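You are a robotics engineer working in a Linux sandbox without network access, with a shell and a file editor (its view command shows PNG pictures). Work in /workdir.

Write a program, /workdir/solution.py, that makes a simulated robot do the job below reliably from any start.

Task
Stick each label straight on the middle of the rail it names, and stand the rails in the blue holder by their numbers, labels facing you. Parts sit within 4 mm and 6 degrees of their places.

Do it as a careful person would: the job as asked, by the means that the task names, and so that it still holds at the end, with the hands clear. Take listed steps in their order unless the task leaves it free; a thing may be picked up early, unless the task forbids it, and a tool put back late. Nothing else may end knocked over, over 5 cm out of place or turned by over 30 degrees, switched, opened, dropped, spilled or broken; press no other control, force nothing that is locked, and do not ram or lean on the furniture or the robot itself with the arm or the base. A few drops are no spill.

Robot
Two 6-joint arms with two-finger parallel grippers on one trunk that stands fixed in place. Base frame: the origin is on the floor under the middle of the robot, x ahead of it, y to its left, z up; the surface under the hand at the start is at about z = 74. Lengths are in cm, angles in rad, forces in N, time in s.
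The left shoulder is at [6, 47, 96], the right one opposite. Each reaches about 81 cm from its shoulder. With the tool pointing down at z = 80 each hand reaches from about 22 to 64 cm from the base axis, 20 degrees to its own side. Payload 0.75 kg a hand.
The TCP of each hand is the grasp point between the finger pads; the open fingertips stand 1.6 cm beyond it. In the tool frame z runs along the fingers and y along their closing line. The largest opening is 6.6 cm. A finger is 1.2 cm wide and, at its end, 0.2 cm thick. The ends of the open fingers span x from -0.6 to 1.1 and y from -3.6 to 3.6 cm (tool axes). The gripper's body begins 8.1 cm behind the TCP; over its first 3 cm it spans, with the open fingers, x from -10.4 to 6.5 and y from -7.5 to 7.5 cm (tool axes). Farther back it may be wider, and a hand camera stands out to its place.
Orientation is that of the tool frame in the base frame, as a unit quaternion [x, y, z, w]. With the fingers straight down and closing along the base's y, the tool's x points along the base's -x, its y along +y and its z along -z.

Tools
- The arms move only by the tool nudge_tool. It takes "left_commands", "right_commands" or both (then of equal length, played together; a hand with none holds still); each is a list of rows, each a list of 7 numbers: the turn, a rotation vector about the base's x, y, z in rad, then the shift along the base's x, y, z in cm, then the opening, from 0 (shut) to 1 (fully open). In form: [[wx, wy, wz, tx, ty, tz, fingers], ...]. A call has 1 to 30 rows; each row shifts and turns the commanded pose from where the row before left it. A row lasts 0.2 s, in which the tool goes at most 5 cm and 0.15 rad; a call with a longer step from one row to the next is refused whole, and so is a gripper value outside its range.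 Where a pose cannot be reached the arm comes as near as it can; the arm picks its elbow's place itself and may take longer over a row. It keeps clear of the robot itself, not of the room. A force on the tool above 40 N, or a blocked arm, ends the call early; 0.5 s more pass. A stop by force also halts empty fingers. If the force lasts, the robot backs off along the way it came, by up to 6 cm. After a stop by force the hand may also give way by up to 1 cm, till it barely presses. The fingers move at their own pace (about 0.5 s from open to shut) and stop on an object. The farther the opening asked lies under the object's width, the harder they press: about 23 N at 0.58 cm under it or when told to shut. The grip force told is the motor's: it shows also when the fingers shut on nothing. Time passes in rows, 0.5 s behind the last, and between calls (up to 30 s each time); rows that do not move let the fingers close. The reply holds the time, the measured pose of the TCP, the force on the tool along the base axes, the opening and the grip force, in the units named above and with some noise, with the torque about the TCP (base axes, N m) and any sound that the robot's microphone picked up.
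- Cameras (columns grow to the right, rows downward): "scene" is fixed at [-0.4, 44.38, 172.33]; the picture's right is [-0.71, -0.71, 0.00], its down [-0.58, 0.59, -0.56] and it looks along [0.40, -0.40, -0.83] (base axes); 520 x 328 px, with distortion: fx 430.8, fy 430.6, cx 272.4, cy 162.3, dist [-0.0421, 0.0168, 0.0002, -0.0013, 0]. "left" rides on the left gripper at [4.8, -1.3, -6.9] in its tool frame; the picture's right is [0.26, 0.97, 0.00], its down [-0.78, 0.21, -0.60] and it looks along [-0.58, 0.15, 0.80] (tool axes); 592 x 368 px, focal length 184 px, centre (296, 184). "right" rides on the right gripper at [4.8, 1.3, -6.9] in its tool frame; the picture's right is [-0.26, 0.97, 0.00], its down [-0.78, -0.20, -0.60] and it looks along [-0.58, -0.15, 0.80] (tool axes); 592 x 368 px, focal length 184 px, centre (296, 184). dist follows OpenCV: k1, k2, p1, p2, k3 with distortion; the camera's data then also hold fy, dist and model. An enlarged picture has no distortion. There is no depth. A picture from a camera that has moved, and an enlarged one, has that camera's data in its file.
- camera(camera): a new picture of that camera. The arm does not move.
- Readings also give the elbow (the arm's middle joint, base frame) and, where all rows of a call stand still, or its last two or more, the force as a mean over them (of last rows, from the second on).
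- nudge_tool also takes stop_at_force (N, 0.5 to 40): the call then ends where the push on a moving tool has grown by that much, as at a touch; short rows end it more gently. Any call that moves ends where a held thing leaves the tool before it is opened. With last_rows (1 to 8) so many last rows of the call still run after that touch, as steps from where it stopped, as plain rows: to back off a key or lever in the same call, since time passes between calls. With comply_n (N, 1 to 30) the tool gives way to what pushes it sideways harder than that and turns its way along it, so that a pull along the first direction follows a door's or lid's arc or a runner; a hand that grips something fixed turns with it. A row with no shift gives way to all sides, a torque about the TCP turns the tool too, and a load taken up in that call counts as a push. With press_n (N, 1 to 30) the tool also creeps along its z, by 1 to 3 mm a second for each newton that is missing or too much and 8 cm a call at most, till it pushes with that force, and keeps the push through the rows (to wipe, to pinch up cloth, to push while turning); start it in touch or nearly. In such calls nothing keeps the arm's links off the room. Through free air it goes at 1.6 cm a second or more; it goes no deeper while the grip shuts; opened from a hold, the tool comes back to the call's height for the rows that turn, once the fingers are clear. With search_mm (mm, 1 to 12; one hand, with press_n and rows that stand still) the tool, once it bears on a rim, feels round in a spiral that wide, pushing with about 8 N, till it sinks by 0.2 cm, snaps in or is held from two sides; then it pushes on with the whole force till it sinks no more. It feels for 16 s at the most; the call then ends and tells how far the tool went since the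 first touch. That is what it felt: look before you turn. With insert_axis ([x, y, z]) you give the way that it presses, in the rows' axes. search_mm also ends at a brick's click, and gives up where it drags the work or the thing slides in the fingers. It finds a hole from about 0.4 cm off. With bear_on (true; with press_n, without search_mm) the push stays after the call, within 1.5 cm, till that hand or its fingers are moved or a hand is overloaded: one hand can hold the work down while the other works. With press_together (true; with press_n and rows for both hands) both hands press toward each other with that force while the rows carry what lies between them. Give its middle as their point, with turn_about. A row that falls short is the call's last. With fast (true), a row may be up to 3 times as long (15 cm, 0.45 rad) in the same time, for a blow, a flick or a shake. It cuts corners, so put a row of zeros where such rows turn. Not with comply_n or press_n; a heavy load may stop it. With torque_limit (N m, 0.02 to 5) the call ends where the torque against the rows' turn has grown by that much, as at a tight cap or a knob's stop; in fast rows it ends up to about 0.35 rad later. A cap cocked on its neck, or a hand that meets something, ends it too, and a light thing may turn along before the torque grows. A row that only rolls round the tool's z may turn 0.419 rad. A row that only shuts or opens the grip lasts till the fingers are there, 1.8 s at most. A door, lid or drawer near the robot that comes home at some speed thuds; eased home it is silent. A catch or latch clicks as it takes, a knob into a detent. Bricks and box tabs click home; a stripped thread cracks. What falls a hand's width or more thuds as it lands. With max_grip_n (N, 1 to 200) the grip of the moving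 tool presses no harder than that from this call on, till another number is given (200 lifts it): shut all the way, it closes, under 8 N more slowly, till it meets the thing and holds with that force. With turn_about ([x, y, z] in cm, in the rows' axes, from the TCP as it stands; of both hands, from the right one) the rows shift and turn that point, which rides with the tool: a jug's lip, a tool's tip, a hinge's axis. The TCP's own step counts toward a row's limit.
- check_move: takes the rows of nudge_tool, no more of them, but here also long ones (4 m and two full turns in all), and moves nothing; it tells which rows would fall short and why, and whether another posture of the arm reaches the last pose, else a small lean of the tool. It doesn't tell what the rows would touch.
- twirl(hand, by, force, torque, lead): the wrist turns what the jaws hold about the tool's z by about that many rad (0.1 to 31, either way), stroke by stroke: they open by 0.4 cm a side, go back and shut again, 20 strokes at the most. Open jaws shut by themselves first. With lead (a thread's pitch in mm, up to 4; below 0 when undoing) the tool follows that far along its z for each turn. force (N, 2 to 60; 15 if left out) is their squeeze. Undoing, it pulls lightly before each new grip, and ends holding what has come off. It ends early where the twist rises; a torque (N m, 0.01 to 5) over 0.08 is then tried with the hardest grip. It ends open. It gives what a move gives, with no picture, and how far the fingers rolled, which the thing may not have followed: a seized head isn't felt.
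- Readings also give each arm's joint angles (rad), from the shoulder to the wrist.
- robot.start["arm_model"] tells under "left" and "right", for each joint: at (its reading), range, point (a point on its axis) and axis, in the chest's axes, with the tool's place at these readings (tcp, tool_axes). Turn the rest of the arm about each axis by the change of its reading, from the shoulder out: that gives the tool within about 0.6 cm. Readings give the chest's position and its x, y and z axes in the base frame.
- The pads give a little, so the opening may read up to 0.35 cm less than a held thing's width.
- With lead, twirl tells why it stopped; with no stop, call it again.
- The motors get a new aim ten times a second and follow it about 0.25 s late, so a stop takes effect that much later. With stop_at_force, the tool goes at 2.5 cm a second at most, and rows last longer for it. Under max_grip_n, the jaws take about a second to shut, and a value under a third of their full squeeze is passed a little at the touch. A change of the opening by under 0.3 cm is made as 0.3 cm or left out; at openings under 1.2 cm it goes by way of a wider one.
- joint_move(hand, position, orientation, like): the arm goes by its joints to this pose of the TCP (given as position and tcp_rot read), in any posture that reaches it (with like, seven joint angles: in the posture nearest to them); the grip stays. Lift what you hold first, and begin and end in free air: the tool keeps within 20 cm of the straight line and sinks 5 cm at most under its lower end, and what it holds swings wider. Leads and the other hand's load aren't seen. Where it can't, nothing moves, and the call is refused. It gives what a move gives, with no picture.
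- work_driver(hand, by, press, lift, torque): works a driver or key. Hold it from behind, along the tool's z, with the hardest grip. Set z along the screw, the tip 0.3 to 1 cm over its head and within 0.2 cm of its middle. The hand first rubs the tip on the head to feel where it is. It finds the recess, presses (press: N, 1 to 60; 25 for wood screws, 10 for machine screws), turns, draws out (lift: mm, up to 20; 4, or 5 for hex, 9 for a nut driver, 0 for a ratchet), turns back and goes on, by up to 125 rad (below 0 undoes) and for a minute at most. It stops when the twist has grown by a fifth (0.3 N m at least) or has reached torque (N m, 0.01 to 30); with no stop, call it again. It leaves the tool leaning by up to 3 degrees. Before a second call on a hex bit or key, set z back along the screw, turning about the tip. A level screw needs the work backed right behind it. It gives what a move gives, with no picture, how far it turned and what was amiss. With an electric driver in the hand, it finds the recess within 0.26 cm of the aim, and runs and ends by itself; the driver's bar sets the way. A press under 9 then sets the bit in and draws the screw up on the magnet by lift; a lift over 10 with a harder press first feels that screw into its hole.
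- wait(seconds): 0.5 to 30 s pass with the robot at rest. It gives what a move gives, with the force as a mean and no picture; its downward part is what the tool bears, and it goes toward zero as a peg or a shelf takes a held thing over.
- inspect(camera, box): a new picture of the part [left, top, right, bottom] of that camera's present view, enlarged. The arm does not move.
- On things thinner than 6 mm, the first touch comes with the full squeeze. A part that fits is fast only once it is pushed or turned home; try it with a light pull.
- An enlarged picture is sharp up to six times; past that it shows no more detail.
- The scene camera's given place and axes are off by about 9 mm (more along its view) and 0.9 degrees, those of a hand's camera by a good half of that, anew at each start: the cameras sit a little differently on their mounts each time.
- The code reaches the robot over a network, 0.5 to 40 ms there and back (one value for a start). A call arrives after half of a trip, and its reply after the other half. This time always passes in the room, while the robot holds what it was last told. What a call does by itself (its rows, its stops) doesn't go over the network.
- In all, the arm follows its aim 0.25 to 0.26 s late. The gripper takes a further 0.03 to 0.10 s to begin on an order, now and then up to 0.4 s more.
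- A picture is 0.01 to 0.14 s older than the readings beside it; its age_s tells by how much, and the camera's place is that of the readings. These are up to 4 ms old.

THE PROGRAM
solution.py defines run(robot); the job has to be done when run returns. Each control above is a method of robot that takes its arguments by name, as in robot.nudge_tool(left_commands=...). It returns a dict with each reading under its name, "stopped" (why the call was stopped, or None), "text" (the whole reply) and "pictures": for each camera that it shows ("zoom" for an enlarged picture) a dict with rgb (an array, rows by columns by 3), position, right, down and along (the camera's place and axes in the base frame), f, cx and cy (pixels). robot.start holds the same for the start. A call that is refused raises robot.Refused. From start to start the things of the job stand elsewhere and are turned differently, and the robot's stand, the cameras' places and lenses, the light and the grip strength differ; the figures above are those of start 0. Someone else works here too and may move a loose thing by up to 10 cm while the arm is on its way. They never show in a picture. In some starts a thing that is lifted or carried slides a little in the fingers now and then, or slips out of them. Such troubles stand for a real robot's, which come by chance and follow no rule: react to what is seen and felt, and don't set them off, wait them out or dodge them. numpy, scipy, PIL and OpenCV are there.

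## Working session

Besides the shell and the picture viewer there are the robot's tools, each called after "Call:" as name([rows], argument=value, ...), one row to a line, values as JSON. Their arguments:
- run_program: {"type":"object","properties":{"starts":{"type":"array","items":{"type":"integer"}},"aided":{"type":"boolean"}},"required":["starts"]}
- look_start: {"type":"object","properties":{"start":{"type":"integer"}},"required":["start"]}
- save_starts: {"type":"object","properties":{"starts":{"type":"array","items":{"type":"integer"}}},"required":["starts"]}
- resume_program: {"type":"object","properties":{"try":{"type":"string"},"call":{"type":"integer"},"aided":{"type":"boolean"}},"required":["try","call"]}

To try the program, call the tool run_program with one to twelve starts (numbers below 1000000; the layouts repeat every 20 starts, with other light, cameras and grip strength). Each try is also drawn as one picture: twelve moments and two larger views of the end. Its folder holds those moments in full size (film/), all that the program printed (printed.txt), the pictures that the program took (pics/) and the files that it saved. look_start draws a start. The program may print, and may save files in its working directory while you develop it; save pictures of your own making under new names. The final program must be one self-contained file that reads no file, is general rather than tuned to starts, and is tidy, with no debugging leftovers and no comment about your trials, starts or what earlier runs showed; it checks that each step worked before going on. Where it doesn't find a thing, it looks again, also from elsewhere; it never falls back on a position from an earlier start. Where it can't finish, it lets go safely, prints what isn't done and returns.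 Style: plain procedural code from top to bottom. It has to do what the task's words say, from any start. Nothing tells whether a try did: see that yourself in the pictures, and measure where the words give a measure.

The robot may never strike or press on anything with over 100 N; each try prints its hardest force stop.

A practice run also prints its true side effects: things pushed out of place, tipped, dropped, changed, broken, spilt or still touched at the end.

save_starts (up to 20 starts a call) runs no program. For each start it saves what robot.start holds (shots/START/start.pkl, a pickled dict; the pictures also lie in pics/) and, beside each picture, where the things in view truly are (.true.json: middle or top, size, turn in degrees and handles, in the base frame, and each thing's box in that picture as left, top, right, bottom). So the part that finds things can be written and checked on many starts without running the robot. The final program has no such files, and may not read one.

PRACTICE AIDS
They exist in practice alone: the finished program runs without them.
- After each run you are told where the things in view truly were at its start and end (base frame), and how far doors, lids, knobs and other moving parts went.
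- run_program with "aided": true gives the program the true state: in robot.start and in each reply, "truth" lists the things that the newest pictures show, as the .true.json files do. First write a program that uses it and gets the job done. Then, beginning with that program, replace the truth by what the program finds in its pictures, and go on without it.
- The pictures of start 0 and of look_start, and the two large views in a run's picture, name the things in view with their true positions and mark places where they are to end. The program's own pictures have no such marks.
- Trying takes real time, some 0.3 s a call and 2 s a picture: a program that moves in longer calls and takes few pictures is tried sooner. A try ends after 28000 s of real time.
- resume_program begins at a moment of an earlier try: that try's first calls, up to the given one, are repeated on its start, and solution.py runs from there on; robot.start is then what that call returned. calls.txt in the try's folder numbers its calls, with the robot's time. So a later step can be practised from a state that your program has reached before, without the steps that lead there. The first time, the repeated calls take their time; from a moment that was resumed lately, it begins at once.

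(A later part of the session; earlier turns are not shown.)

View /workdir/v/m1.png

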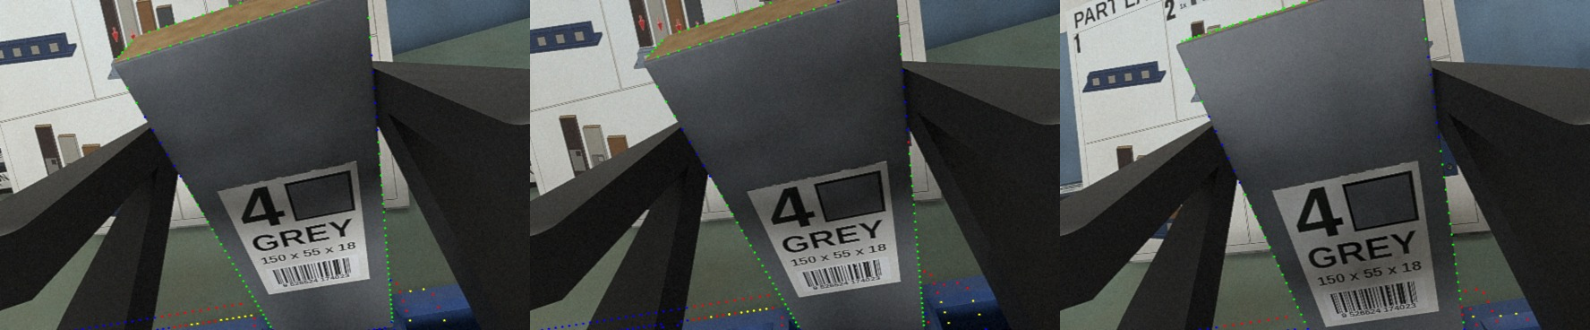

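```bash
cd /workdir && ls && wc -l src/*.py && cat mk.sh ed.py && cat src/a_base.py
```

```text
__pycache__
an1.py
an10.py
an11.py
an12.py
an13.py
an14.py
an15.py
an16.py
an17.py
an18.py
an19.py
an2.py
an20.py
an21.py
an22.py
an23.py
an24.py
an25.py
an26.py
an27.py
an28.py
an29.py
an3.py
an30.py
an4.py
an5.py
an6.py
an7.py
an8.py
an9.py
cal17.pkl
callat.sh
crop.py
ed.py
exp.py
exp_job.py
fing.pkl
fitfk.py
last.sh
lg.sh
lg2.sh
lib0.py
mk.sh
obs.pkl
off.py
pics
pl1.py
runs
shots
sm.py
sm2.py
sm3.py
sm4.py
sm5.py
solution.py
src
src_old
src_old2
src_old3
src_old4
src_two
start0
tools_montage.py
v
vis0.py
zm.py
  322 src/a_base.py
  189 src/b_see.py
  278 src/c_things.py
  140 src/d_room.py
   69 src/dev.py
  200 src/e_survey.py
  189 src/f_plan.py
  128 src/g_rails.py
  160 src/h_labels.py
   97 src/i_job.py
 1772 total
cd /workdir; cat src/[a-z]_*.py src/dev.py exp.py > solution.py; python3 -m py_compile solution.py
def sub(f,a,b):
    f='/workdir/src/'+f+'.py'; s=open(f).read(); assert s.count(a)==1,(f,a,s.count(a)); open(f,'w').write(s.replace(a,b))
def cut(f,a,b,new):
    f='/workdir/src/'+f+'.py'; s=open(f).read(); i=s.index(a); j=s.index(b,i) if b else len(s); open(f,'w').write(s[:i]+new+s[j:])
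"""Label the four rails and stand them in the blue holder.

Lengths are in cm and poses are 4 x 4 matrices in the base frame.  The arms' readings are off by
some degrees, so one Kalman filter learns each arm's joint offsets and camera mount together with
the places of the things, from the edges that the hand cameras see.
"""
import re
from itertools import islice, permutations, product

import cv2
import numpy as np

S = {}          # the robot, its last readings and all that has been learnt so far
HANDS = ("left", "right")


class Trouble(Exception):
    """A step did not work."""


# ---------------------------------------------------------------- geometry

inv = np.linalg.inv
norm = np.linalg.norm
rad = np.radians


def unit(v):
    return np.array(v, float) / norm(v)


def wrap(angle):
    return (angle + np.pi) % (2 * np.pi) - np.pi


def turn(vector):
    return cv2.Rodrigues(np.array(vector, float))[0]


def turn_vector(R):
    v = np.array([R[2, 1] - R[1, 2], R[0, 2] - R[2, 0], R[1, 0] - R[0, 1]]) / 2
    sine, cosine = norm(v), (np.trace(R) - 1) / 2
    if cosine < -0.99:
        return cv2.Rodrigues(R)[0].ravel()
    return v * (np.arctan2(sine, cosine) / sine if sine > 1e-9 else 1)


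def frame(R=np.eye(3), p=(0, 0, 0)):
    T = np.eye(4)
    T[:3, :3], T[:3, 3] = R, p
    return T


def shift(x=0, y=0, z=0):
    return frame(p=(x, y, z))


def about_x(a):
    c, s = np.cos(a), np.sin(a)
    return np.array([[1, 0, 0, 0], [0, c, -s, 0], [0, s, c, 0], [0, 0, 0, 1.0]])


def about_y(a):
    c, s = np.cos(a), np.sin(a)
    return np.array([[c, 0, s, 0], [0, 1, 0, 0], [-s, 0, c, 0], [0, 0, 0, 1.0]])


def about_z(a):
    c, s = np.cos(a), np.sin(a)
    return np.array([[c, -s, 0, 0], [s, c, 0, 0], [0, 0, 1, 0], [0, 0, 0, 1.0]])


def apply(T, points):
    return np.asarray(points, float) @ T[:3, :3].T + T[:3, 3]


def small_move(d):
    return frame(turn(d[3:]), d[:3])


def difference(A, B):
    """The shift and turn, in the axes of A, that lead from A to B."""
    D = inv(A) @ B
    return np.r_[D[:3, 3], turn_vector(D[:3, :3])]


def between(A, B, share):
    return A @ small_move(difference(A, B) * share)


def pointing(heading, pitch, roll=0):
    """Fingers along a heading, pitched below the level; at roll 0 the camera is underneath."""
    return about_z(heading) @ about_y(np.pi / 2 + pitch) @ about_z(roll)


def yaw_of(v):
    return np.arctan2(v[1], v[0])


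# ---------------------------------------------------------------- the arms

SHOULDER = {"left": np.array([6.0, 47.0, 96.0]), "right": np.array([6.0, -47.0, 96.0])}
UPPER_ARM, ELBOW_BEND, FOREARM, HAND = 30.585, 0.19595, 30.0, 19.97
JOINT_RANGE = np.array([[-3.05, -1.81, 0.04, -3.05, -1.83, -3.05], [3.05, 1.22, 3.1, 3.05, 2.19, 3.05]])
FRICTION_LAG = np.array([0.0025, 0.012, 0.0065, 0.004, 0.005, 0.003])
FULL_GAP = 6.6
TIP = np.array([0.36, 0.0, 1.5])       # middle of the shut fingertips in the tool frame


def forward(hand, q):
    a, b = q[1] + ELBOW_BEND, q[1] + q[2]
    wrist = shift(UPPER_ARM * np.sin(a) + FOREARM * np.sin(b), 0, UPPER_ARM * np.cos(a) + FOREARM * np.cos(b))
    return (shift(*SHOULDER[hand]) @ about_z(q[0]) @ wrist @ about_y(b) @ about_z(q[3])
            @ about_y(q[4]) @ about_z(q[5]) @ shift(z=HAND))


def inverse(hand, T):
    """Joint angles with the elbow up and the wrist bent down; None where the arm is too short."""
    wrist = T[:3, 3] - HAND * T[:3, 2] - SHOULDER[hand]
    d = norm(wrist)
    if not 2 < d < UPPER_ARM + FOREARM - 0.01:
        return None
    waist, lean = yaw_of(wrist), np.arccos(wrist[2] / d)
    a = lean - np.arccos((UPPER_ARM ** 2 + d * d - FOREARM ** 2) / (2 * UPPER_ARM * d))
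    b = lean + np.arccos((FOREARM ** 2 + d * d - UPPER_ARM ** 2) / (2 * FOREARM * d))
    M = (about_z(waist) @ about_y(b)).T[:3, :3] @ T[:3, :3]
    return np.array([waist, a - ELBOW_BEND, b - a + ELBOW_BEND, np.arctan2(M[1, 2], M[0, 2]),
                     np.arccos(np.clip(M[2, 2], -1, 1)), np.arctan2(M[2, 1], -M[2, 0])])


def joints(hand):
    q = np.array(S["reading"][hand + "_joint angles"])[[0, 1, 3, 4, 5, 6]]
    return q * [-1, 1, 1, -1, 1, -1] if hand == "left" else q


def gap(hand):
    return S["reading"][hand + "_finger_gap"]


def joint_errors(hand, q, x=None):
    """True minus read joint angles: fixed offsets, and a sag that grows with the reach."""
    e = value(hand, x)
    a, b = np.sin(q[1] + ELBOW_BEND), np.sin(q[1] + q[2])
    return e[:6] + [0, e[6] * (a + b - 1.2), e[7] * (b - 0.9), 0, 0, 0]


def tool_pose(hand):
    q = joints(hand)
    return forward(hand, q + joint_errors(hand, q))


def joints_for(hand, T):
    """What the joints have to read for the tool to be truly at T; None if out of reach."""
    q = inverse(hand, T)
    if q is None:
        return None
    q = q - joint_errors(hand, q)
    return q if (q > JOINT_RANGE[0]).all() and (q < JOINT_RANGE[1]).all() else None


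# ---------------------------------------------------------------- the filter

def add_unknown(name, mean, spread):
    """Enter an unknown in the filter, or forget what was known of it."""
    if name not in S["index"]:
        n = len(S["x"])
        S["index"][name] = slice(n, n + len(mean))
        S["x"], S["P"] = np.pad(S["x"], (0, len(mean))), np.pad(S["P"], (0, len(mean)))
    i = S["index"][name]
    S["x"][i] = mean
    S["P"][i, :] = S["P"][:, i] = 0
    S["P"][i, i] = np.diag(np.square(spread))


def value(name, x=None):
    return (S["x"] if x is None else x)[S["index"][name]]


def sensitivity(pose_of, names, x):
    """The pose that the state x stands for, and how it changes with the named unknowns."""
    T, H = pose_of(x), np.zeros((6, len(x)))
    for name in names:
        for k in range(S["index"][name].start, S["index"][name].stop):
            nudged = x.copy()
            nudged[k] += 1e-4
            H[:, k] = difference(T, pose_of(nudged)) / 1e-4
    return T, H


def learn(pose_of, names, seen, noise):
    """An iterated Kalman update from a seen pose; one too far from the expected is left out."""
    x = S["x"]
    for _ in range(3):
        expected, H = sensitivity(pose_of, names, x)
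        residual = difference(expected, seen) + H @ (x - S["x"])
        weight = inv(H @ S["P"] @ H.T + noise)
        gain = S["P"] @ H.T @ weight
        x = S["x"] + gain @ residual
    if not residual @ weight @ residual < 45:
        return False
    P = S["P"] - gain @ H @ S["P"]
    S["x"], S["P"] = x, (P + P.T) / 2
    return True


# ---------------------------------------------------------------- moving

def play(hand, rows, **options):
    for k in range(0, len(rows), 30):
        part = [[float(v) for v in row] for row in rows[k:k + 30]]
        S["reading"] = S["robot"].nudge_tool(**{hand + "_commands": part}, **options)
        if S["reading"]["stopped"]:
            return False
    return True


def rows_through(hand, path):
    poses = [forward(hand, q) for q in path]
    return np.array([np.r_[turn_vector(B[:3, :3] @ A[:3, :3].T), B[:3, 3] - A[:3, 3], S["grip"][hand]]
                     for A, B in zip(poses, poses[1:])])


def shortfall(hand, poses):
    """By how much the robot would fall short of the poses in order to keep clear of itself."""
    path = [joints_for(hand, T) for T in poses]
    if any(q is None for q in path):
        return np.inf
    rows = rows_through(hand, [*np.linspace(joints(hand), path[0], 9), *path[1:]])
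    text = S["robot"].check_move(**{hand + "_commands": rows.tolist()})["text"]
    return max((float(cm) for row, cm in re.findall(r"row (\d+): [^;]*; short by ([\d.]+)", text) if int(row) >= 8),
               default=0)


def rows_along(hand, path, step=4.5):
    """Rows that follow a path of joint angles."""
    rows = []
    for q0, q1 in zip(path, path[1:]):
        for n in range(1, 200):
            part = rows_through(hand, np.linspace(q0, q1, n + 1))
            if (norm(part[:, :3], axis=1).max() < 0.14 and norm(part[:, 3:6], axis=1).max() < step
                    and np.abs(q1 - q0).max() / n < 0.2):
                break
        rows += list(part)
    return rows


def with_opening(hand, rows, opening):
    """The same move, with the fingers going to a new opening on the way."""
    change = opening / FULL_GAP - S["grip"][hand]
    stages = max(1, int(abs(change) * FULL_GAP / 0.4))
    parts = -(-stages // len(rows))
    rows = np.repeat(np.array(rows) / parts, parts, axis=0)
    rows[:, 6] = S["grip"][hand] + change * np.ceil(np.arange(1, len(rows) + 1) * stages / len(rows)) / stages
    rows[:, 6], S["grip"][hand] = np.clip(rows[:, 6], 0, 1), opening / FULL_GAP
    return rows


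def follow(hand, path, step=4.5, opening=None, touching=False):
    """Lead the joints along a path; each one's command runs ahead by what friction holds back.
    What they fall short beyond that is made up for in the next move, unless the tool is touching."""
    start, lag, before = joints(hand), S["lag"][hand], S["lead"][hand]
    commands, last = [start + before], start
    for q in path:
        moves = np.abs(q - last) > 0.0016
        lead = 0.85 * lag * np.sign(q - last) * moves
        last = np.where(moves, q, last)
        commands.append(last + lead)
    rows = rows_along(hand, commands, step)
    done = play(hand, rows if opening is None else with_opening(hand, rows, opening))
    short = commands[-1] - joints(hand)
    S["lead"][hand] = np.zeros(6) if not done else short if touching else np.clip(short, -lag, lag)
    return done


def settle(hand, q, within=0.1, tries=8):
    """Each move ends a little off by chance: try again till the tool is near enough."""
    for k in range(tries):
        d = difference(forward(hand, joints(hand)), forward(hand, q))
        if norm(d[:3]) < within * (1 + k / tries) and norm(d[3:]) < 0.01 + within / 15:
            break
        if k > 1 and norm(d[:3]) > within + 1:
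            raise Trouble(f"the {hand} arm is held back")
        follow(hand, [q])


def line(hand, poses, step=3.0):
    """Joint path on which the tool goes straight from pose to pose; None if it can't."""
    path = []
    for A, B in zip(poses, poses[1:]):
        d = difference(A, B)
        n = int(max(norm(d[:3]) / step, norm(d[3:]) / 0.12)) + 1
        path += [joints_for(hand, between(A, B, k / n)) for k in range(1, n + 1)]
    if any(q is None for q in path) or (len(path) > 1 and np.abs(np.diff(path, axis=0)).max() > 1):
        return None
    return path


def slide(hand, *poses, step=3.0, within=0.1, **options):
    """Go in straight lines through the poses, and settle on the last unless within is None."""
    path = line(hand, [tool_pose(hand), *poses], step)
    if path is None:
        raise Trouble(f"the {hand} arm can't reach")
    done = follow(hand, path, **options)
    if done and within:
        settle(hand, path[-1], within)
    return done


def creep(hand, goal, step=0.35):
    """Go straight to a pose in small steps, which the arm keeps to best; False if the tool is held back."""
    start = tool_pose(hand)
    count = int(norm(difference(start, goal)[:3]) / step) + 1
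    for k in range(1, count + 1):
        T = between(start, goal, k / count)
        if not slide(hand, T, within=None) or norm(difference(tool_pose(hand), T)[:3]) > 0.8:
            return False
    return True


def set_grip(hand, opening, **options):
    S["grip"][hand] = opening / FULL_GAP
    play(hand, [[0] * 6 + [S["grip"][hand]]], **options)
```

```bash
cd /workdir && cat src/b_see.py src/c_things.py
```

```text
# ---------------------------------------------------------------- edges in pictures

FINGER_EDGES = [((0.83, 0.16, 1.6), (1.67, 1.9, -2.5), 20), ((0.85, 0.01, 1.5), (-0.124, 0, 1.47), 8),
                ((-0.124, 0, 1.47), (-1.718, 0.434, -2.995), 20)]
FINGER_HULLS = [[(0.85, 0, 1.55), (0.83, 0.16, 1.6), (-0.15, 0, 1.5), (1.67, 1.9, -2.5), (1.65, 0.4, -2.5),
                 (-3.05, 0.8, -6.7), (-3.05, 3, -6.7), (2.05, 2.8, -4.5)],
                [(1.65, 0.4, -2.5), (1.75, 2.4, -2.7), (2.65, 0.5, -3.6), (2.65, 2.4, -3.6), (2.95, 0.6, -4.4),
                 (2.95, 2.5, -4.4), (2.75, 0.7, -6), (2.75, 2.7, -6), (-1.25, 0.7, -6.7), (-1.25, 3, -6.7)]]


def camera_frame(picture):
    U, _, V = np.linalg.svd(np.stack([picture["right"], picture["down"], picture["along"]], 1))
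    return frame(U @ V, picture["position"])


def look(hand, box=None):
    """A picture of the hand's camera, or an enlarged part of its view."""
    if box is None:
        picture = S["robot"].camera(camera=hand)["pictures"][hand]
    else:
        picture = S["robot"].inspect(camera=hand, box=[int(v) for v in box])["pictures"]["zoom"]
    q = joints(hand)
    view = dict(picture, hand=hand, q=q, gap=gap(hand),
                read=camera_frame(picture) @ inv(S["mount"][hand]) @ inv(forward(hand, q)),
                light=cv2.GaussianBlur(picture["rgb"].astype(np.float32), (0, 0), 0.7) + 12)
    view["hidden"] = finger_mask(view)
    log_view(view)  # DEV
    return view


def mount(hand, x=None):
    e = value(hand + " camera", x)
    return S["mount"][hand] @ small_move(e)


def camera_pose(view, x=None):
    hand, q = view["hand"], view["q"]
    return view["read"] @ forward(hand, q + joint_errors(hand, q, x)) @ mount(hand, x)


def pixels(view, points):
    """Where points given in the camera's axes appear."""
    depth = np.maximum(points[..., 2:], 0.5)
    return view["f"] * points[..., :2] / depth + [view["cx"] - 0.5, view["cy"] - 0.5]


def sample(image, uv, outside=None):
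    uv = uv.astype(np.float32)
    border = cv2.BORDER_REPLICATE if outside is None else cv2.BORDER_CONSTANT
    return cv2.remap(image, uv[..., 0], uv[..., 1], cv2.INTER_LINEAR, borderMode=border, borderValue=outside or 0)


def on_finger(points, side, opening):
    return (np.array(points, float) + [0, opening / 2, 0]) * [1, side, 1]


def cover(view, mask, points, grow=0):
    """Paint the outline of points given in the camera's axes into a mask."""
    hull = cv2.convexHull(np.clip(pixels(view, points), -20000, 20000).astype(np.int32))
    cv2.fillConvexPoly(mask, hull, 1)
    if grow:
        cv2.polylines(mask, [hull], True, 1, int(2 * grow * view["f"] / 184) + 1)


def finger_mask(view):
    mask = np.zeros(view["rgb"].shape[:2], np.uint8)
    for side in (1, -1):
        for hull in FINGER_HULLS:
            cover(view, mask, apply(inv(mount(view["hand"])), on_finger(hull, side, view["gap"])), 2.5)
    return mask


def edge(a, b, inside, sign, count):
    """Points on an edge; each row: place, direction, way to the inside, +1 / -1 / 0 for a
    brighter / darker / unknown inside."""
    a, b = np.array(a, float), np.array(b, float)
    along = unit(b - a)
    inward = unit(inside - a - ((inside - a) @ along) * along)
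    return np.array([np.r_[a + (b - a) * (k + 0.5) / count, along, inward, sign] for k in range(count)])


def outline(corners, sign, spacing=0.25, sides=(0, 1, 2, 3)):
    C = np.array(corners, float)
    return np.vstack([edge(C[k], C[(k + 1) % 4], C.mean(0), sign, max(2, int(norm(C[k] - C[(k + 1) % 4]) / spacing)))
                      for k in sides])


def rectangle(x0, x1, y0, y1, z=0):
    return [(x0, y0, z), (x1, y0, z), (x1, y1, z), (x0, y1, z)]


def moved(model, T):
    return np.c_[apply(T, model[:, :3]), model[:, 3:6] @ T[:3, :3].T, model[:, 6:9] @ T[:3, :3].T, model[:, 9]]


def find_edges(view, model, T, radius, hidden):
    """The strongest edge across each model point: its place, normal, weight, and if it's in sight."""
    points = apply(T, model[:, :3])
    uv = pixels(view, points)
    along = pixels(view, apply(T, model[:, :3] + 0.01 * model[:, 3:6])) - uv
    along /= norm(along, axis=1)[:, None] + 1e-9
    normal = np.c_[-along[:, 1], along[:, 0]]
    inward = pixels(view, apply(T, model[:, :3] + 0.01 * model[:, 6:9])) - uv
    normal *= np.where((inward * normal).sum(1) < 0, -1, 1)[:, None]
    s = np.arange(-radius - 1, radius + 1.01, 0.5)
    across = uv[:, None] + s[None, :, None] * normal[:, None]
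    profile = np.mean([sample(view["light"], across + k * along[:, None]) for k in (-3, -1.5, 0, 1.5, 3)], axis=0)
    slope, s = (profile[:, 4:] - profile[:, :-4]) / profile.mean(1, keepdims=True), s[2:-2]
    greenness = slope @ np.float32((-0.5, 1, -0.5))
    strength = np.where(model[:, 9:] * slope.mean(2) < 0, 0, np.sqrt((slope ** 2).mean(2) + 1.5 * greenness ** 2))
    low, mid, high = strength[:, :-2], strength[:, 1:-1], strength[:, 2:]
    peaks = np.sqrt(mid) * (mid >= np.maximum(low, high)) * (1 - 0.4 * (s[1:-1] / radius) ** 2)
    best = (np.arange(len(model)), peaks.argmax(1))
    low, mid, high = low[best], mid[best], high[best]
    offset = s[1:-1][best[1]] + 0.25 * np.clip((low - high) / np.minimum(low - 2 * mid + high, -1e-6), -1, 1)
    found = uv + offset[:, None] * normal
    size = np.array(view["rgb"].shape[1::-1])
    seen = (uv > 2).all(1) & (uv < size - 3).all(1) & (points[:, 2] > 1)
    if hidden is not None:
        seen &= sample(hidden, np.stack([uv, found], 1)).max(1) == 0
    return found, normal, seen * (peaks[best] > 0) * np.clip((mid - 0.025) / 0.08, 0, 1), seen


def fit_edges(view, model, expected, spread, radii, hidden, start=None):
    """The pose, in the camera's axes, that lays the model on the picture's edges.  spread is the
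    covariance of the expected pose."""
    T, stiffness = (expected if start is None else start), inv(spread)
    for radius in radii:
        found, normal, weight, seen = find_edges(view, model, T, radius, hidden)
        for share in (0.6, 0.4, 0.3, 0.25):
            points = apply(T, model[:, :3])
            error = ((pixels(view, points) - found) * normal).sum(1)
            depth = np.maximum(points[:, 2:], 0.5)
            slope = (np.c_[normal, -(normal * points[:, :2]).sum(1) / depth[:, 0]] * view["f"] / depth) @ T[:3, :3]
            J = np.c_[slope, np.cross(model[:, :3], slope)]
            scale = max(0.7, radius * share)
            w = weight / (1 + (error / scale) ** 2) ** 2 / (4 * scale ** 2)
            information = J.T @ (J * w[:, None])
            T = T @ small_move(-np.linalg.solve(information + stiffness,
                                                J.T @ (w * error) + stiffness @ difference(expected, T)))
    good = (weight > 0.2) & (np.abs(error) < 1.2)
    return dict(pose=T, information=information, good=good, seen=seen, count=good.sum(),
                share=good.sum() / max(seen.sum(), 1))


def search_edges(view, model, expected, spread, hidden):
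    """Like fit_edges, but from several first guesses where the expected pose is vague."""
    points = model[::7, :3]
    uv = pixels(view, apply(expected, points))
    inside = (uv > 0).all(1) & (uv < view["rgb"].shape[1::-1]).all(1)
    root, chance = np.linalg.cholesky(spread), np.random.default_rng(0)
    guesses = [expected @ small_move(root @ chance.normal(size=6)) for _ in range(48)]
    blur = np.mean([norm(pixels(view, apply(T, points)) - uv, axis=1)[inside].mean() for T in guesses]
                   ) if inside.any() else 0
    radii = [r for r in (12, 8, 5) if r < 2.5 * blur + 3] + [3, 2, 2]
    best = fit_edges(view, model, expected, 4 * spread, radii, hidden)
    starts = [(expected, (3, 2, 2))] + [(T, radii) for T in guesses[:max(0, int(2 * blur - 6))]]
    for T, radii in starts:
        if best["share"] > 0.87 and best["count"] > 40:
            break
        best = max(best, fit_edges(view, model, expected, 4 * spread, radii, hidden, T), key=lambda f: f["count"])
    return best


def measure(view, model, pose_of, names, hidden, slack=(0.05, 0.003), least=(30, 0.55), accept=None):
    """Find a model near where the filter expects it in the picture, and learn from that."""
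    if len(model) < least[0]:
        return False
    expected, H = sensitivity(pose_of, names, S["x"])
    floor = np.diag(np.repeat(slack, 3) ** 2)
    fit = search_edges(view, model, expected, H @ S["P"] @ H.T + 4 * floor, hidden)
    fit["noise"] = inv(fit["information"] + np.diag([0.01] * 3 + [1] * 3)) + floor
    ok = (fit["count"] >= least[0] and fit["share"] >= least[1] and (accept is None or accept(fit))
          and learn(pose_of, names, fit["pose"], fit["noise"]))
    note(view, model, fit, names, ok)  # DEV
    return ok


def fingers_model(opening):
    return np.vstack([edge(*on_finger([a, b, (0.15, 0.6, -0.6)], side, opening), -1, count)[1:-1]
                      for side in (1, -1) for a, b, count in FINGER_EDGES])


def measure_fingers(view):
    hand = view["hand"]
    return measure(view, fingers_model(view["gap"]), lambda x: inv(mount(hand, x)), [hand + " camera"],
                   None, (0.015, 0.002), (50, 0.6))


# ---------------------------------------------------------------- the things

RAIL_LENGTH = {"grey": 15.0, "oak": 18.0, "white": 21.0, "walnut": 24.0}
RAIL_WIDTH, RAIL_THICKNESS = 5.5, 1.8
LABEL_PITCH, DISPENSER_HEIGHT = 6.0, 7.55
POCKET_PITCH, HOLDER_HEIGHT, POCKET_FLOOR = 7.17, 4.8, 0.8
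SWATCH = (-0.07, 1.75, 1.07, 2.78)
LABEL_MODEL = np.vstack([outline(rectangle(-2, 2, -3, 3), 1), outline(rectangle(*SWATCH), -1)])
ON_FACE = shift(z=RAIL_THICKNESS / 2)
PLATFORM = (shift(-15, 0, 80.5), np.array([33.0, 60.0, 3.0]))       # the robot's own


def place(name, x=None):
    """Frame of a thing on the table: x to its right, y along it or away from its front."""
    px, py, yaw = value(name, x)
    height = DISPENSER_HEIGHT if name == "dispenser" else 0 if name == "holder" else RAIL_THICKNESS / 2
    return shift(px, py, value("table", x)[0] + height) @ about_z(yaw)


def set_place(name, T, spread=(0.3, 0.3, 0.02)):
    add_unknown(name, [T[0, 3], T[1, 3], yaw_of(T[:2, 0])], spread)
    S["where"][name] = "table"


def label_slot(k):
    return shift((k - 1.5) * LABEL_PITCH)


def pocket(number, x=None):
    return place("holder", x) @ shift((number - 2.5) * POCKET_PITCH, 0, POCKET_FLOOR)


def standing(name, x=None):
    """Frame of a rail that stands in its pocket with the label to the front."""
    return pocket(S["number"][name], x) @ shift(z=RAIL_LENGTH[name] / 2) @ about_x(np.pi / 2)


def in_hand(x=None):
    """The held rail's frame in the tool's; it may have slid and turned between the pads."""
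    pads = shift(*apply(S["grasp"], TIP - (0, 0, 0.7)))
    return inv(S["grasp"]) @ pads @ small_move(value("slip", x)) @ inv(pads)


def pose(name):
    where = S["where"][name]
    return place(name) if where == "table" else standing(name) if where == "holder" else tool_pose(where) @ in_hand()


def shape(name):
    """The boxes that make up a thing: middle and half sizes."""
    if name == "holder":
        return [(shift(z=2.4), np.array([14.75, 2.0, 2.4])), (shift(z=0.4), np.array([17.2, 3.3, 0.4]))]
    if name == "dispenser":
        return [(shift(0, 4.15, -3.8), np.array([12.5, 4.75, 3.75]))]
    return [(np.eye(4), np.array([RAIL_WIDTH, RAIL_LENGTH[name], RAIL_THICKNESS]) / 2)]


def boxes(but=()):
    return [PLATFORM] + [(pose(name) @ B, half) for name in S["where"] if name not in but for B, half in shape(name)]


def corners(half):
    return np.array([(a, b, c) for a in (1, -1) for b in (1, -1) for c in (1, -1)]) * half


def blocked(eye, points, obstacles, grow):
    """Which points are hidden from the eye by one of the boxes."""
    hit = np.zeros(points.shape[:-1], bool)
    for B, half in obstacles:
        start = apply(inv(B), eye)
        way = apply(inv(B), points) - start + 1e-9
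        near, far = (-np.sign(way) * (half + grow) - start) / way, (np.sign(way) * (half + grow) - start) / way
        hit |= np.maximum(near.max(-1), 0) < np.minimum(far.min(-1), 1)
    return hit


def model_of(name):
    """All the edges of a thing."""
    if name == "dispenser":
        parts = [outline(rectangle(-11.95, 11.95, -0.6, 8.38), 1, 0.4, (1, 2, 3))]
        parts += [moved(LABEL_MODEL, T) for T in S["on liner"].values()]
    elif name == "holder":
        parts = [outline(rectangle(-14.73, 14.73, -2, 2, HOLDER_HEIGHT), 0, 0.5, (1, 2, 3)),
                 outline(rectangle(-17.2, 17.2, -3.3, 3.3, POCKET_FLOOR), 0, 0.8)]
        for k in range(4):
            middle = shift((k - 1.5) * POCKET_PITCH)
            parts += [moved(outline(rectangle(-3.11, 3.11, -1.21, 1.21, HOLDER_HEIGHT), -1, 0.35), middle),
                      moved(outline(rectangle(-1.53, 1.53, 1.12, 3.97, 2.0), 1), middle @ about_x(np.pi / 2))]
    else:
        ends = corners(shape(name)[0][1])
        parts = [edge(a, b, np.zeros(3), 0, int(norm(a - b) * (2.5 if a[1] != b[1] else 4)))[1:-1]
                 for a in ends for b in ends if (a != b).sum() == 1 and (a >= b).all()]
    return np.vstack(parts)


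def with_label(name):
    """A thing's edges and those of its label, which tell its ends apart; on white only the swatch shows."""
    if name not in S["on rail"]:
        return model_of(name)
    label = outline(rectangle(*SWATCH), -1, 0.12) if name == "white" else LABEL_MODEL
    return np.vstack([model_of(name), moved(label, S["on rail"][name])])


def in_sight(view, name, T, model):
    """The part of a thing's model that nothing hides when the thing is at T."""
    eye, points = camera_pose(view)[:3, 3], apply(T, model[:, :3])
    own = [(T @ B, half) for B, half in shape(name)]
    return model[~blocked(eye, points, own, -0.04) & ~blocked(eye, points, boxes([name]), 0.15)]


# ---------------------------------------------------------------- finding things by colour

# lightness, warmth and greenness (logarithms of colour ratios) less those of the table, and their spreads
COLOURS = {"table": ((-0.05, 0, 0), (0.4, 0.1, 0.03)), "walnut": ((-0.45, 0.25, -0.14), (0.25, 0.09, 0.04)),
           "white": ((0.62, 0, -0.095), (0.18, 0.12, 0.035)), "oak": ((0.06, 0.59, -0.055), (0.3, 0.12, 0.04)),
           "grey": ((-0.1, -0.045, -0.1), (0.22, 0.08, 0.03)), "holder": ((-0.3, -0.95, -0.17), (0.5, 0.22, 0.07))}
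KINDS = list(COLOURS) + ["other", "unseen"]
CELL = 0.5
GRID = np.stack(np.meshgrid(np.arange(0, 90, CELL), np.arange(-90, 70, CELL)), -1)


def tones(light):
    r, g, b = np.moveaxis(np.log(light - 8), -1, 0)
    return np.stack([(r + g + b) / 3, r - b, g - (r + b) / 2], -1)


def kinds(view):
    """For each pixel, the index in KINDS of what it looks like."""
    if "kinds" not in view:
        c = tones(cv2.GaussianBlur(view["light"], (0, 0), 1))
        green = (c[..., 2] > 0.055) & (np.abs(c[..., 1] - 0.1) < 0.3) & (view["hidden"] == 0)
        if green.mean() > 0.04:
            S["table tones"][view["hand"]] = np.median(c[green], axis=0)
        c = c - S["table tones"][view["hand"]]
        unlike = [norm((c - mean) / spread, axis=2) for mean, spread in COLOURS.values()]
        view["kinds"] = np.argmin(unlike + [np.full(green.shape, 2.7)], axis=0).astype(np.uint8)
        view["kinds"][view["hidden"] > 0] = KINDS.index("unseen")
    return view["kinds"]


def kinds_at(view, points):
    """The kinds that are seen at points given in the camera's axes."""
    uv = pixels(view, points).astype(np.float32)
    uv[points[..., 2] < 1] = -9
    return cv2.remap(kinds(view), uv[..., 0], uv[..., 1], cv2.INTER_NEAREST, borderValue=KINDS.index("unseen"))


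def from_above(view, height, but):
    """The picture's kinds laid on a level plane over the table."""
    points = np.dstack([GRID, np.full(GRID.shape[:2], value("table")[0] + height)])
    C = camera_pose(view)
    plan = kinds_at(view, apply(inv(C), points))
    slanting = norm(points - C[:3, 3], axis=2) > 2.2 * (C[2, 3] - points[0, 0, 2])
    plan[slanting | blocked(C[:3, 3], points, boxes(but), 0)] = KINDS.index("unseen")
    return plan


def spot(view, name):
    """Where in the picture a patch of the thing's colour and size lies; None if nowhere."""
    if name == "holder":
        kind, height, inner, outer = "holder", 3.0, (14.5, 1.8), (19.0, 5.0)
    elif name == "dispenser":
        kind, height, inner, outer = "white", DISPENSER_HEIGHT, (11.6, 4.2), (12.6, 5.1)
    else:
        half = shape(name)[0][1][:2]
        kind, height, inner, outer = name, RAIL_THICKNESS, half - 0.3, half + 0.7
    plan = from_above(view, height, [name])
    alike = (plan == KINDS.index(kind)).astype(np.float32)
    inside = 2 * alike - (plan != KINDS.index("unseen"))
    around = np.float32([{"table": 1, "oak": 0, "walnut": 0, "unseen": 0, kind: -2}.get(k, -1) for k in KINDS])[plan]
    if alike.sum() * CELL ** 2 < 1.5 * inner[0] * inner[1]:
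        return None
    steps = np.arange(-44, 45) * CELL
    square, best = np.stack(np.meshgrid(steps, steps), -1), (1.0, None)
    for yaw in rad(np.arange(-180, 0, 4)):
        local = square @ about_z(yaw)[:2, :2]
        off = np.abs(local)
        body, ring = (off < inner).all(2), (off < np.add(outer, 1.5)).all(2) & (off > outer).any(2)
        if name == "dispenser":
            ring &= local[..., 1] > -inner[1]       # the labels stand out there
        elif name in S["on rail"]:
            body &= (off > (2.3, 3.3)).any(2)
        filled, framed = cv2.filter2D(inside, -1, body / body.sum()), cv2.filter2D(around, -1, ring / ring.sum())
        score = (filled + framed) * (filled > 0.55) * (framed > 0.25)
        if score.max() > best[0]:
            best = score.max(), shift(*GRID.reshape(-1, 2)[score.argmax()]) @ about_z(yaw)
    if best[1] is None:
        return None
    return best[1] @ (shift(y=-3.7) if name == "dispenser" else np.eye(4))


def looks_like(view, name, T):
    """Whether the ends of a thing at T, in the camera's axes, would lie on pixels of its colour."""
    if name == "holder":
        kind, points = name, [(x, y, HOLDER_HEIGHT) for x in (11, 12, 13, 14) for y in (-1.6, 1.6)]
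    elif name == "dispenser":
        kind, points = "white", [(x, y, 0) for x in (8, 9, 10, 11) for y in (4, 5, 6, 7.5)]
    else:
        kind, points = name, [(x, RAIL_LENGTH[name] / 2 - y, 0.9) for x in (-2, 0, 2) for y in (0.6, 1.4, 2.2, 3.5)]
    points = apply(T, np.r_[points, np.multiply(points, (1, -1, 1) if name in RAIL_LENGTH else (-1, 1, 1))])
    C = camera_pose(view)
    seen = kinds_at(view, points[None])[0][~blocked(C[:3, 3], apply(C, points), boxes([name]), 0.3)]
    return (seen == KINDS.index(kind)).sum() >= 0.75 * (seen != KINDS.index("unseen")).sum()


def refine(view, name, fits=None):
    """Measure a thing near its known place; given a list, only put the fit in there."""
    def accept(fit):
        alike = looks_like(view, name, fit["pose"]) or (
            fits is None and fit["share"] > 0.85 and np.diag(fit["noise"])[:2].max() < 0.2 ** 2)
        if alike and fits is not None:
            fits.append(fit)
        return alike and fits is None

    hand, way = view["hand"], camera_pose(view)[:3, 3] - place(name)[:3, 3]
    model = in_sight(view, name, place(name), model_of(name) if fits is None else with_label(name))
    return (way[2] > 0.45 * norm(way) or norm(way) < 25) and measure(
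        view, model, lambda x: inv(camera_pose(view, x)) @ place(name, x),
        [hand, hand + " camera", name, "table"], view["hidden"], least=(60, 0.62), accept=accept)


def discover(view, name):
    """Look for a thing anywhere in the picture; if it isn't where it was, forget its old place."""
    guess, hand, fits = spot(view, name), view["hand"], []
    if guess is None:
        return False
    known = S["where"].get(name) == "table"
    if known and name in RAIL_LENGTH and guess[:2, 0] @ place(name)[:2, 0] < 0:
        guess = guess @ about_z(np.pi)
    before = S["x"].copy(), S["P"].copy(), dict(S["index"]), dict(S["where"])
    for half_turn in (0, np.pi) if name in S["on rail"] else (0,):
        set_place(name, guess @ about_z(half_turn), (0.7, 0.7, 0.04))
        refine(view, name, fits)
    S["x"], S["P"], S["index"], S["where"] = before
    fit = max(fits, key=lambda f: f["count"], default=None)
    if fit is None or fit["share"] < 0.7:
        return False
    finding = (lambda x: inv(camera_pose(view, x)) @ place(name, x), [hand, hand + " camera", name, "table"],
               fit["pose"], fit["noise"])
    if not (known and learn(*finding)):
        set_place(name, camera_pose(view) @ fit["pose"], (5, 5, 0.3))
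        learn(*finding)
    return True


def is_standing(view, name):
    """Whether a rail is seen in its pocket, where it may lean a little."""
    foot = shift(y=-RAIL_LENGTH[name] / 2)
    model = moved(in_sight(view, name, standing(name), model_of(name)), inv(foot))
    if len(model) < 60:
        return False
    expected = inv(camera_pose(view)) @ standing(name) @ foot
    fit = search_edges(view, model, expected, np.diag(np.square((0.25, 0.2, 0.25, 0.03, 0.02, 0.015))), view["hidden"])
    off = difference(expected, fit["pose"])
    good = fit["count"] > 60 and fit["share"] > 0.82 and norm(off[:3]) < 1.2 and norm(off[3:]) < 0.17
    note(view, model, fit, ["standing"], good); say("standing", off.round(2), fit["count"], round(fit["share"], 2))  # DEV
    return good


def find(view, name):
    return (S["where"].get(name) == "table" and refine(view, name)) or discover(view, name)


def begin(robot):
    S.clear()
    S.update({"robot": robot, "reading": robot.start, "x": np.zeros(0), "P": np.zeros((0, 0)),
              "on liner": {k: label_slot(k) for k in range(4)}, "label in hand": None, "lost": set(),
              "to clutter": np.where(GRID[..., 0] < 50, 50 - GRID[..., 0], 0)})
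    S.update({key: {} for key in ("index", "grip", "lag", "lead", "mount", "where", "on rail", "missed", "table tones")})
    add_unknown("table", [74.0], [0.15])
    for hand in HANDS:
        S["grip"][hand], S["lag"][hand], S["lead"][hand] = 1.0, FRICTION_LAG.copy(), np.zeros(6)
        S["mount"][hand] = inv(forward(hand, joints(hand))) @ camera_frame(robot.start["pictures"][hand])
        S["table tones"][hand] = np.array([4.7, 0.1, 0.1])
        add_unknown(hand, np.zeros(8), [0.008, 0.012, 0.012, 0.03, 0.025, 0.05, 0.004, 0.006])
        add_unknown(hand + " camera", np.zeros(6), [0.3, 0.3, 0.7, 0.008, 0.008, 0.008])
```

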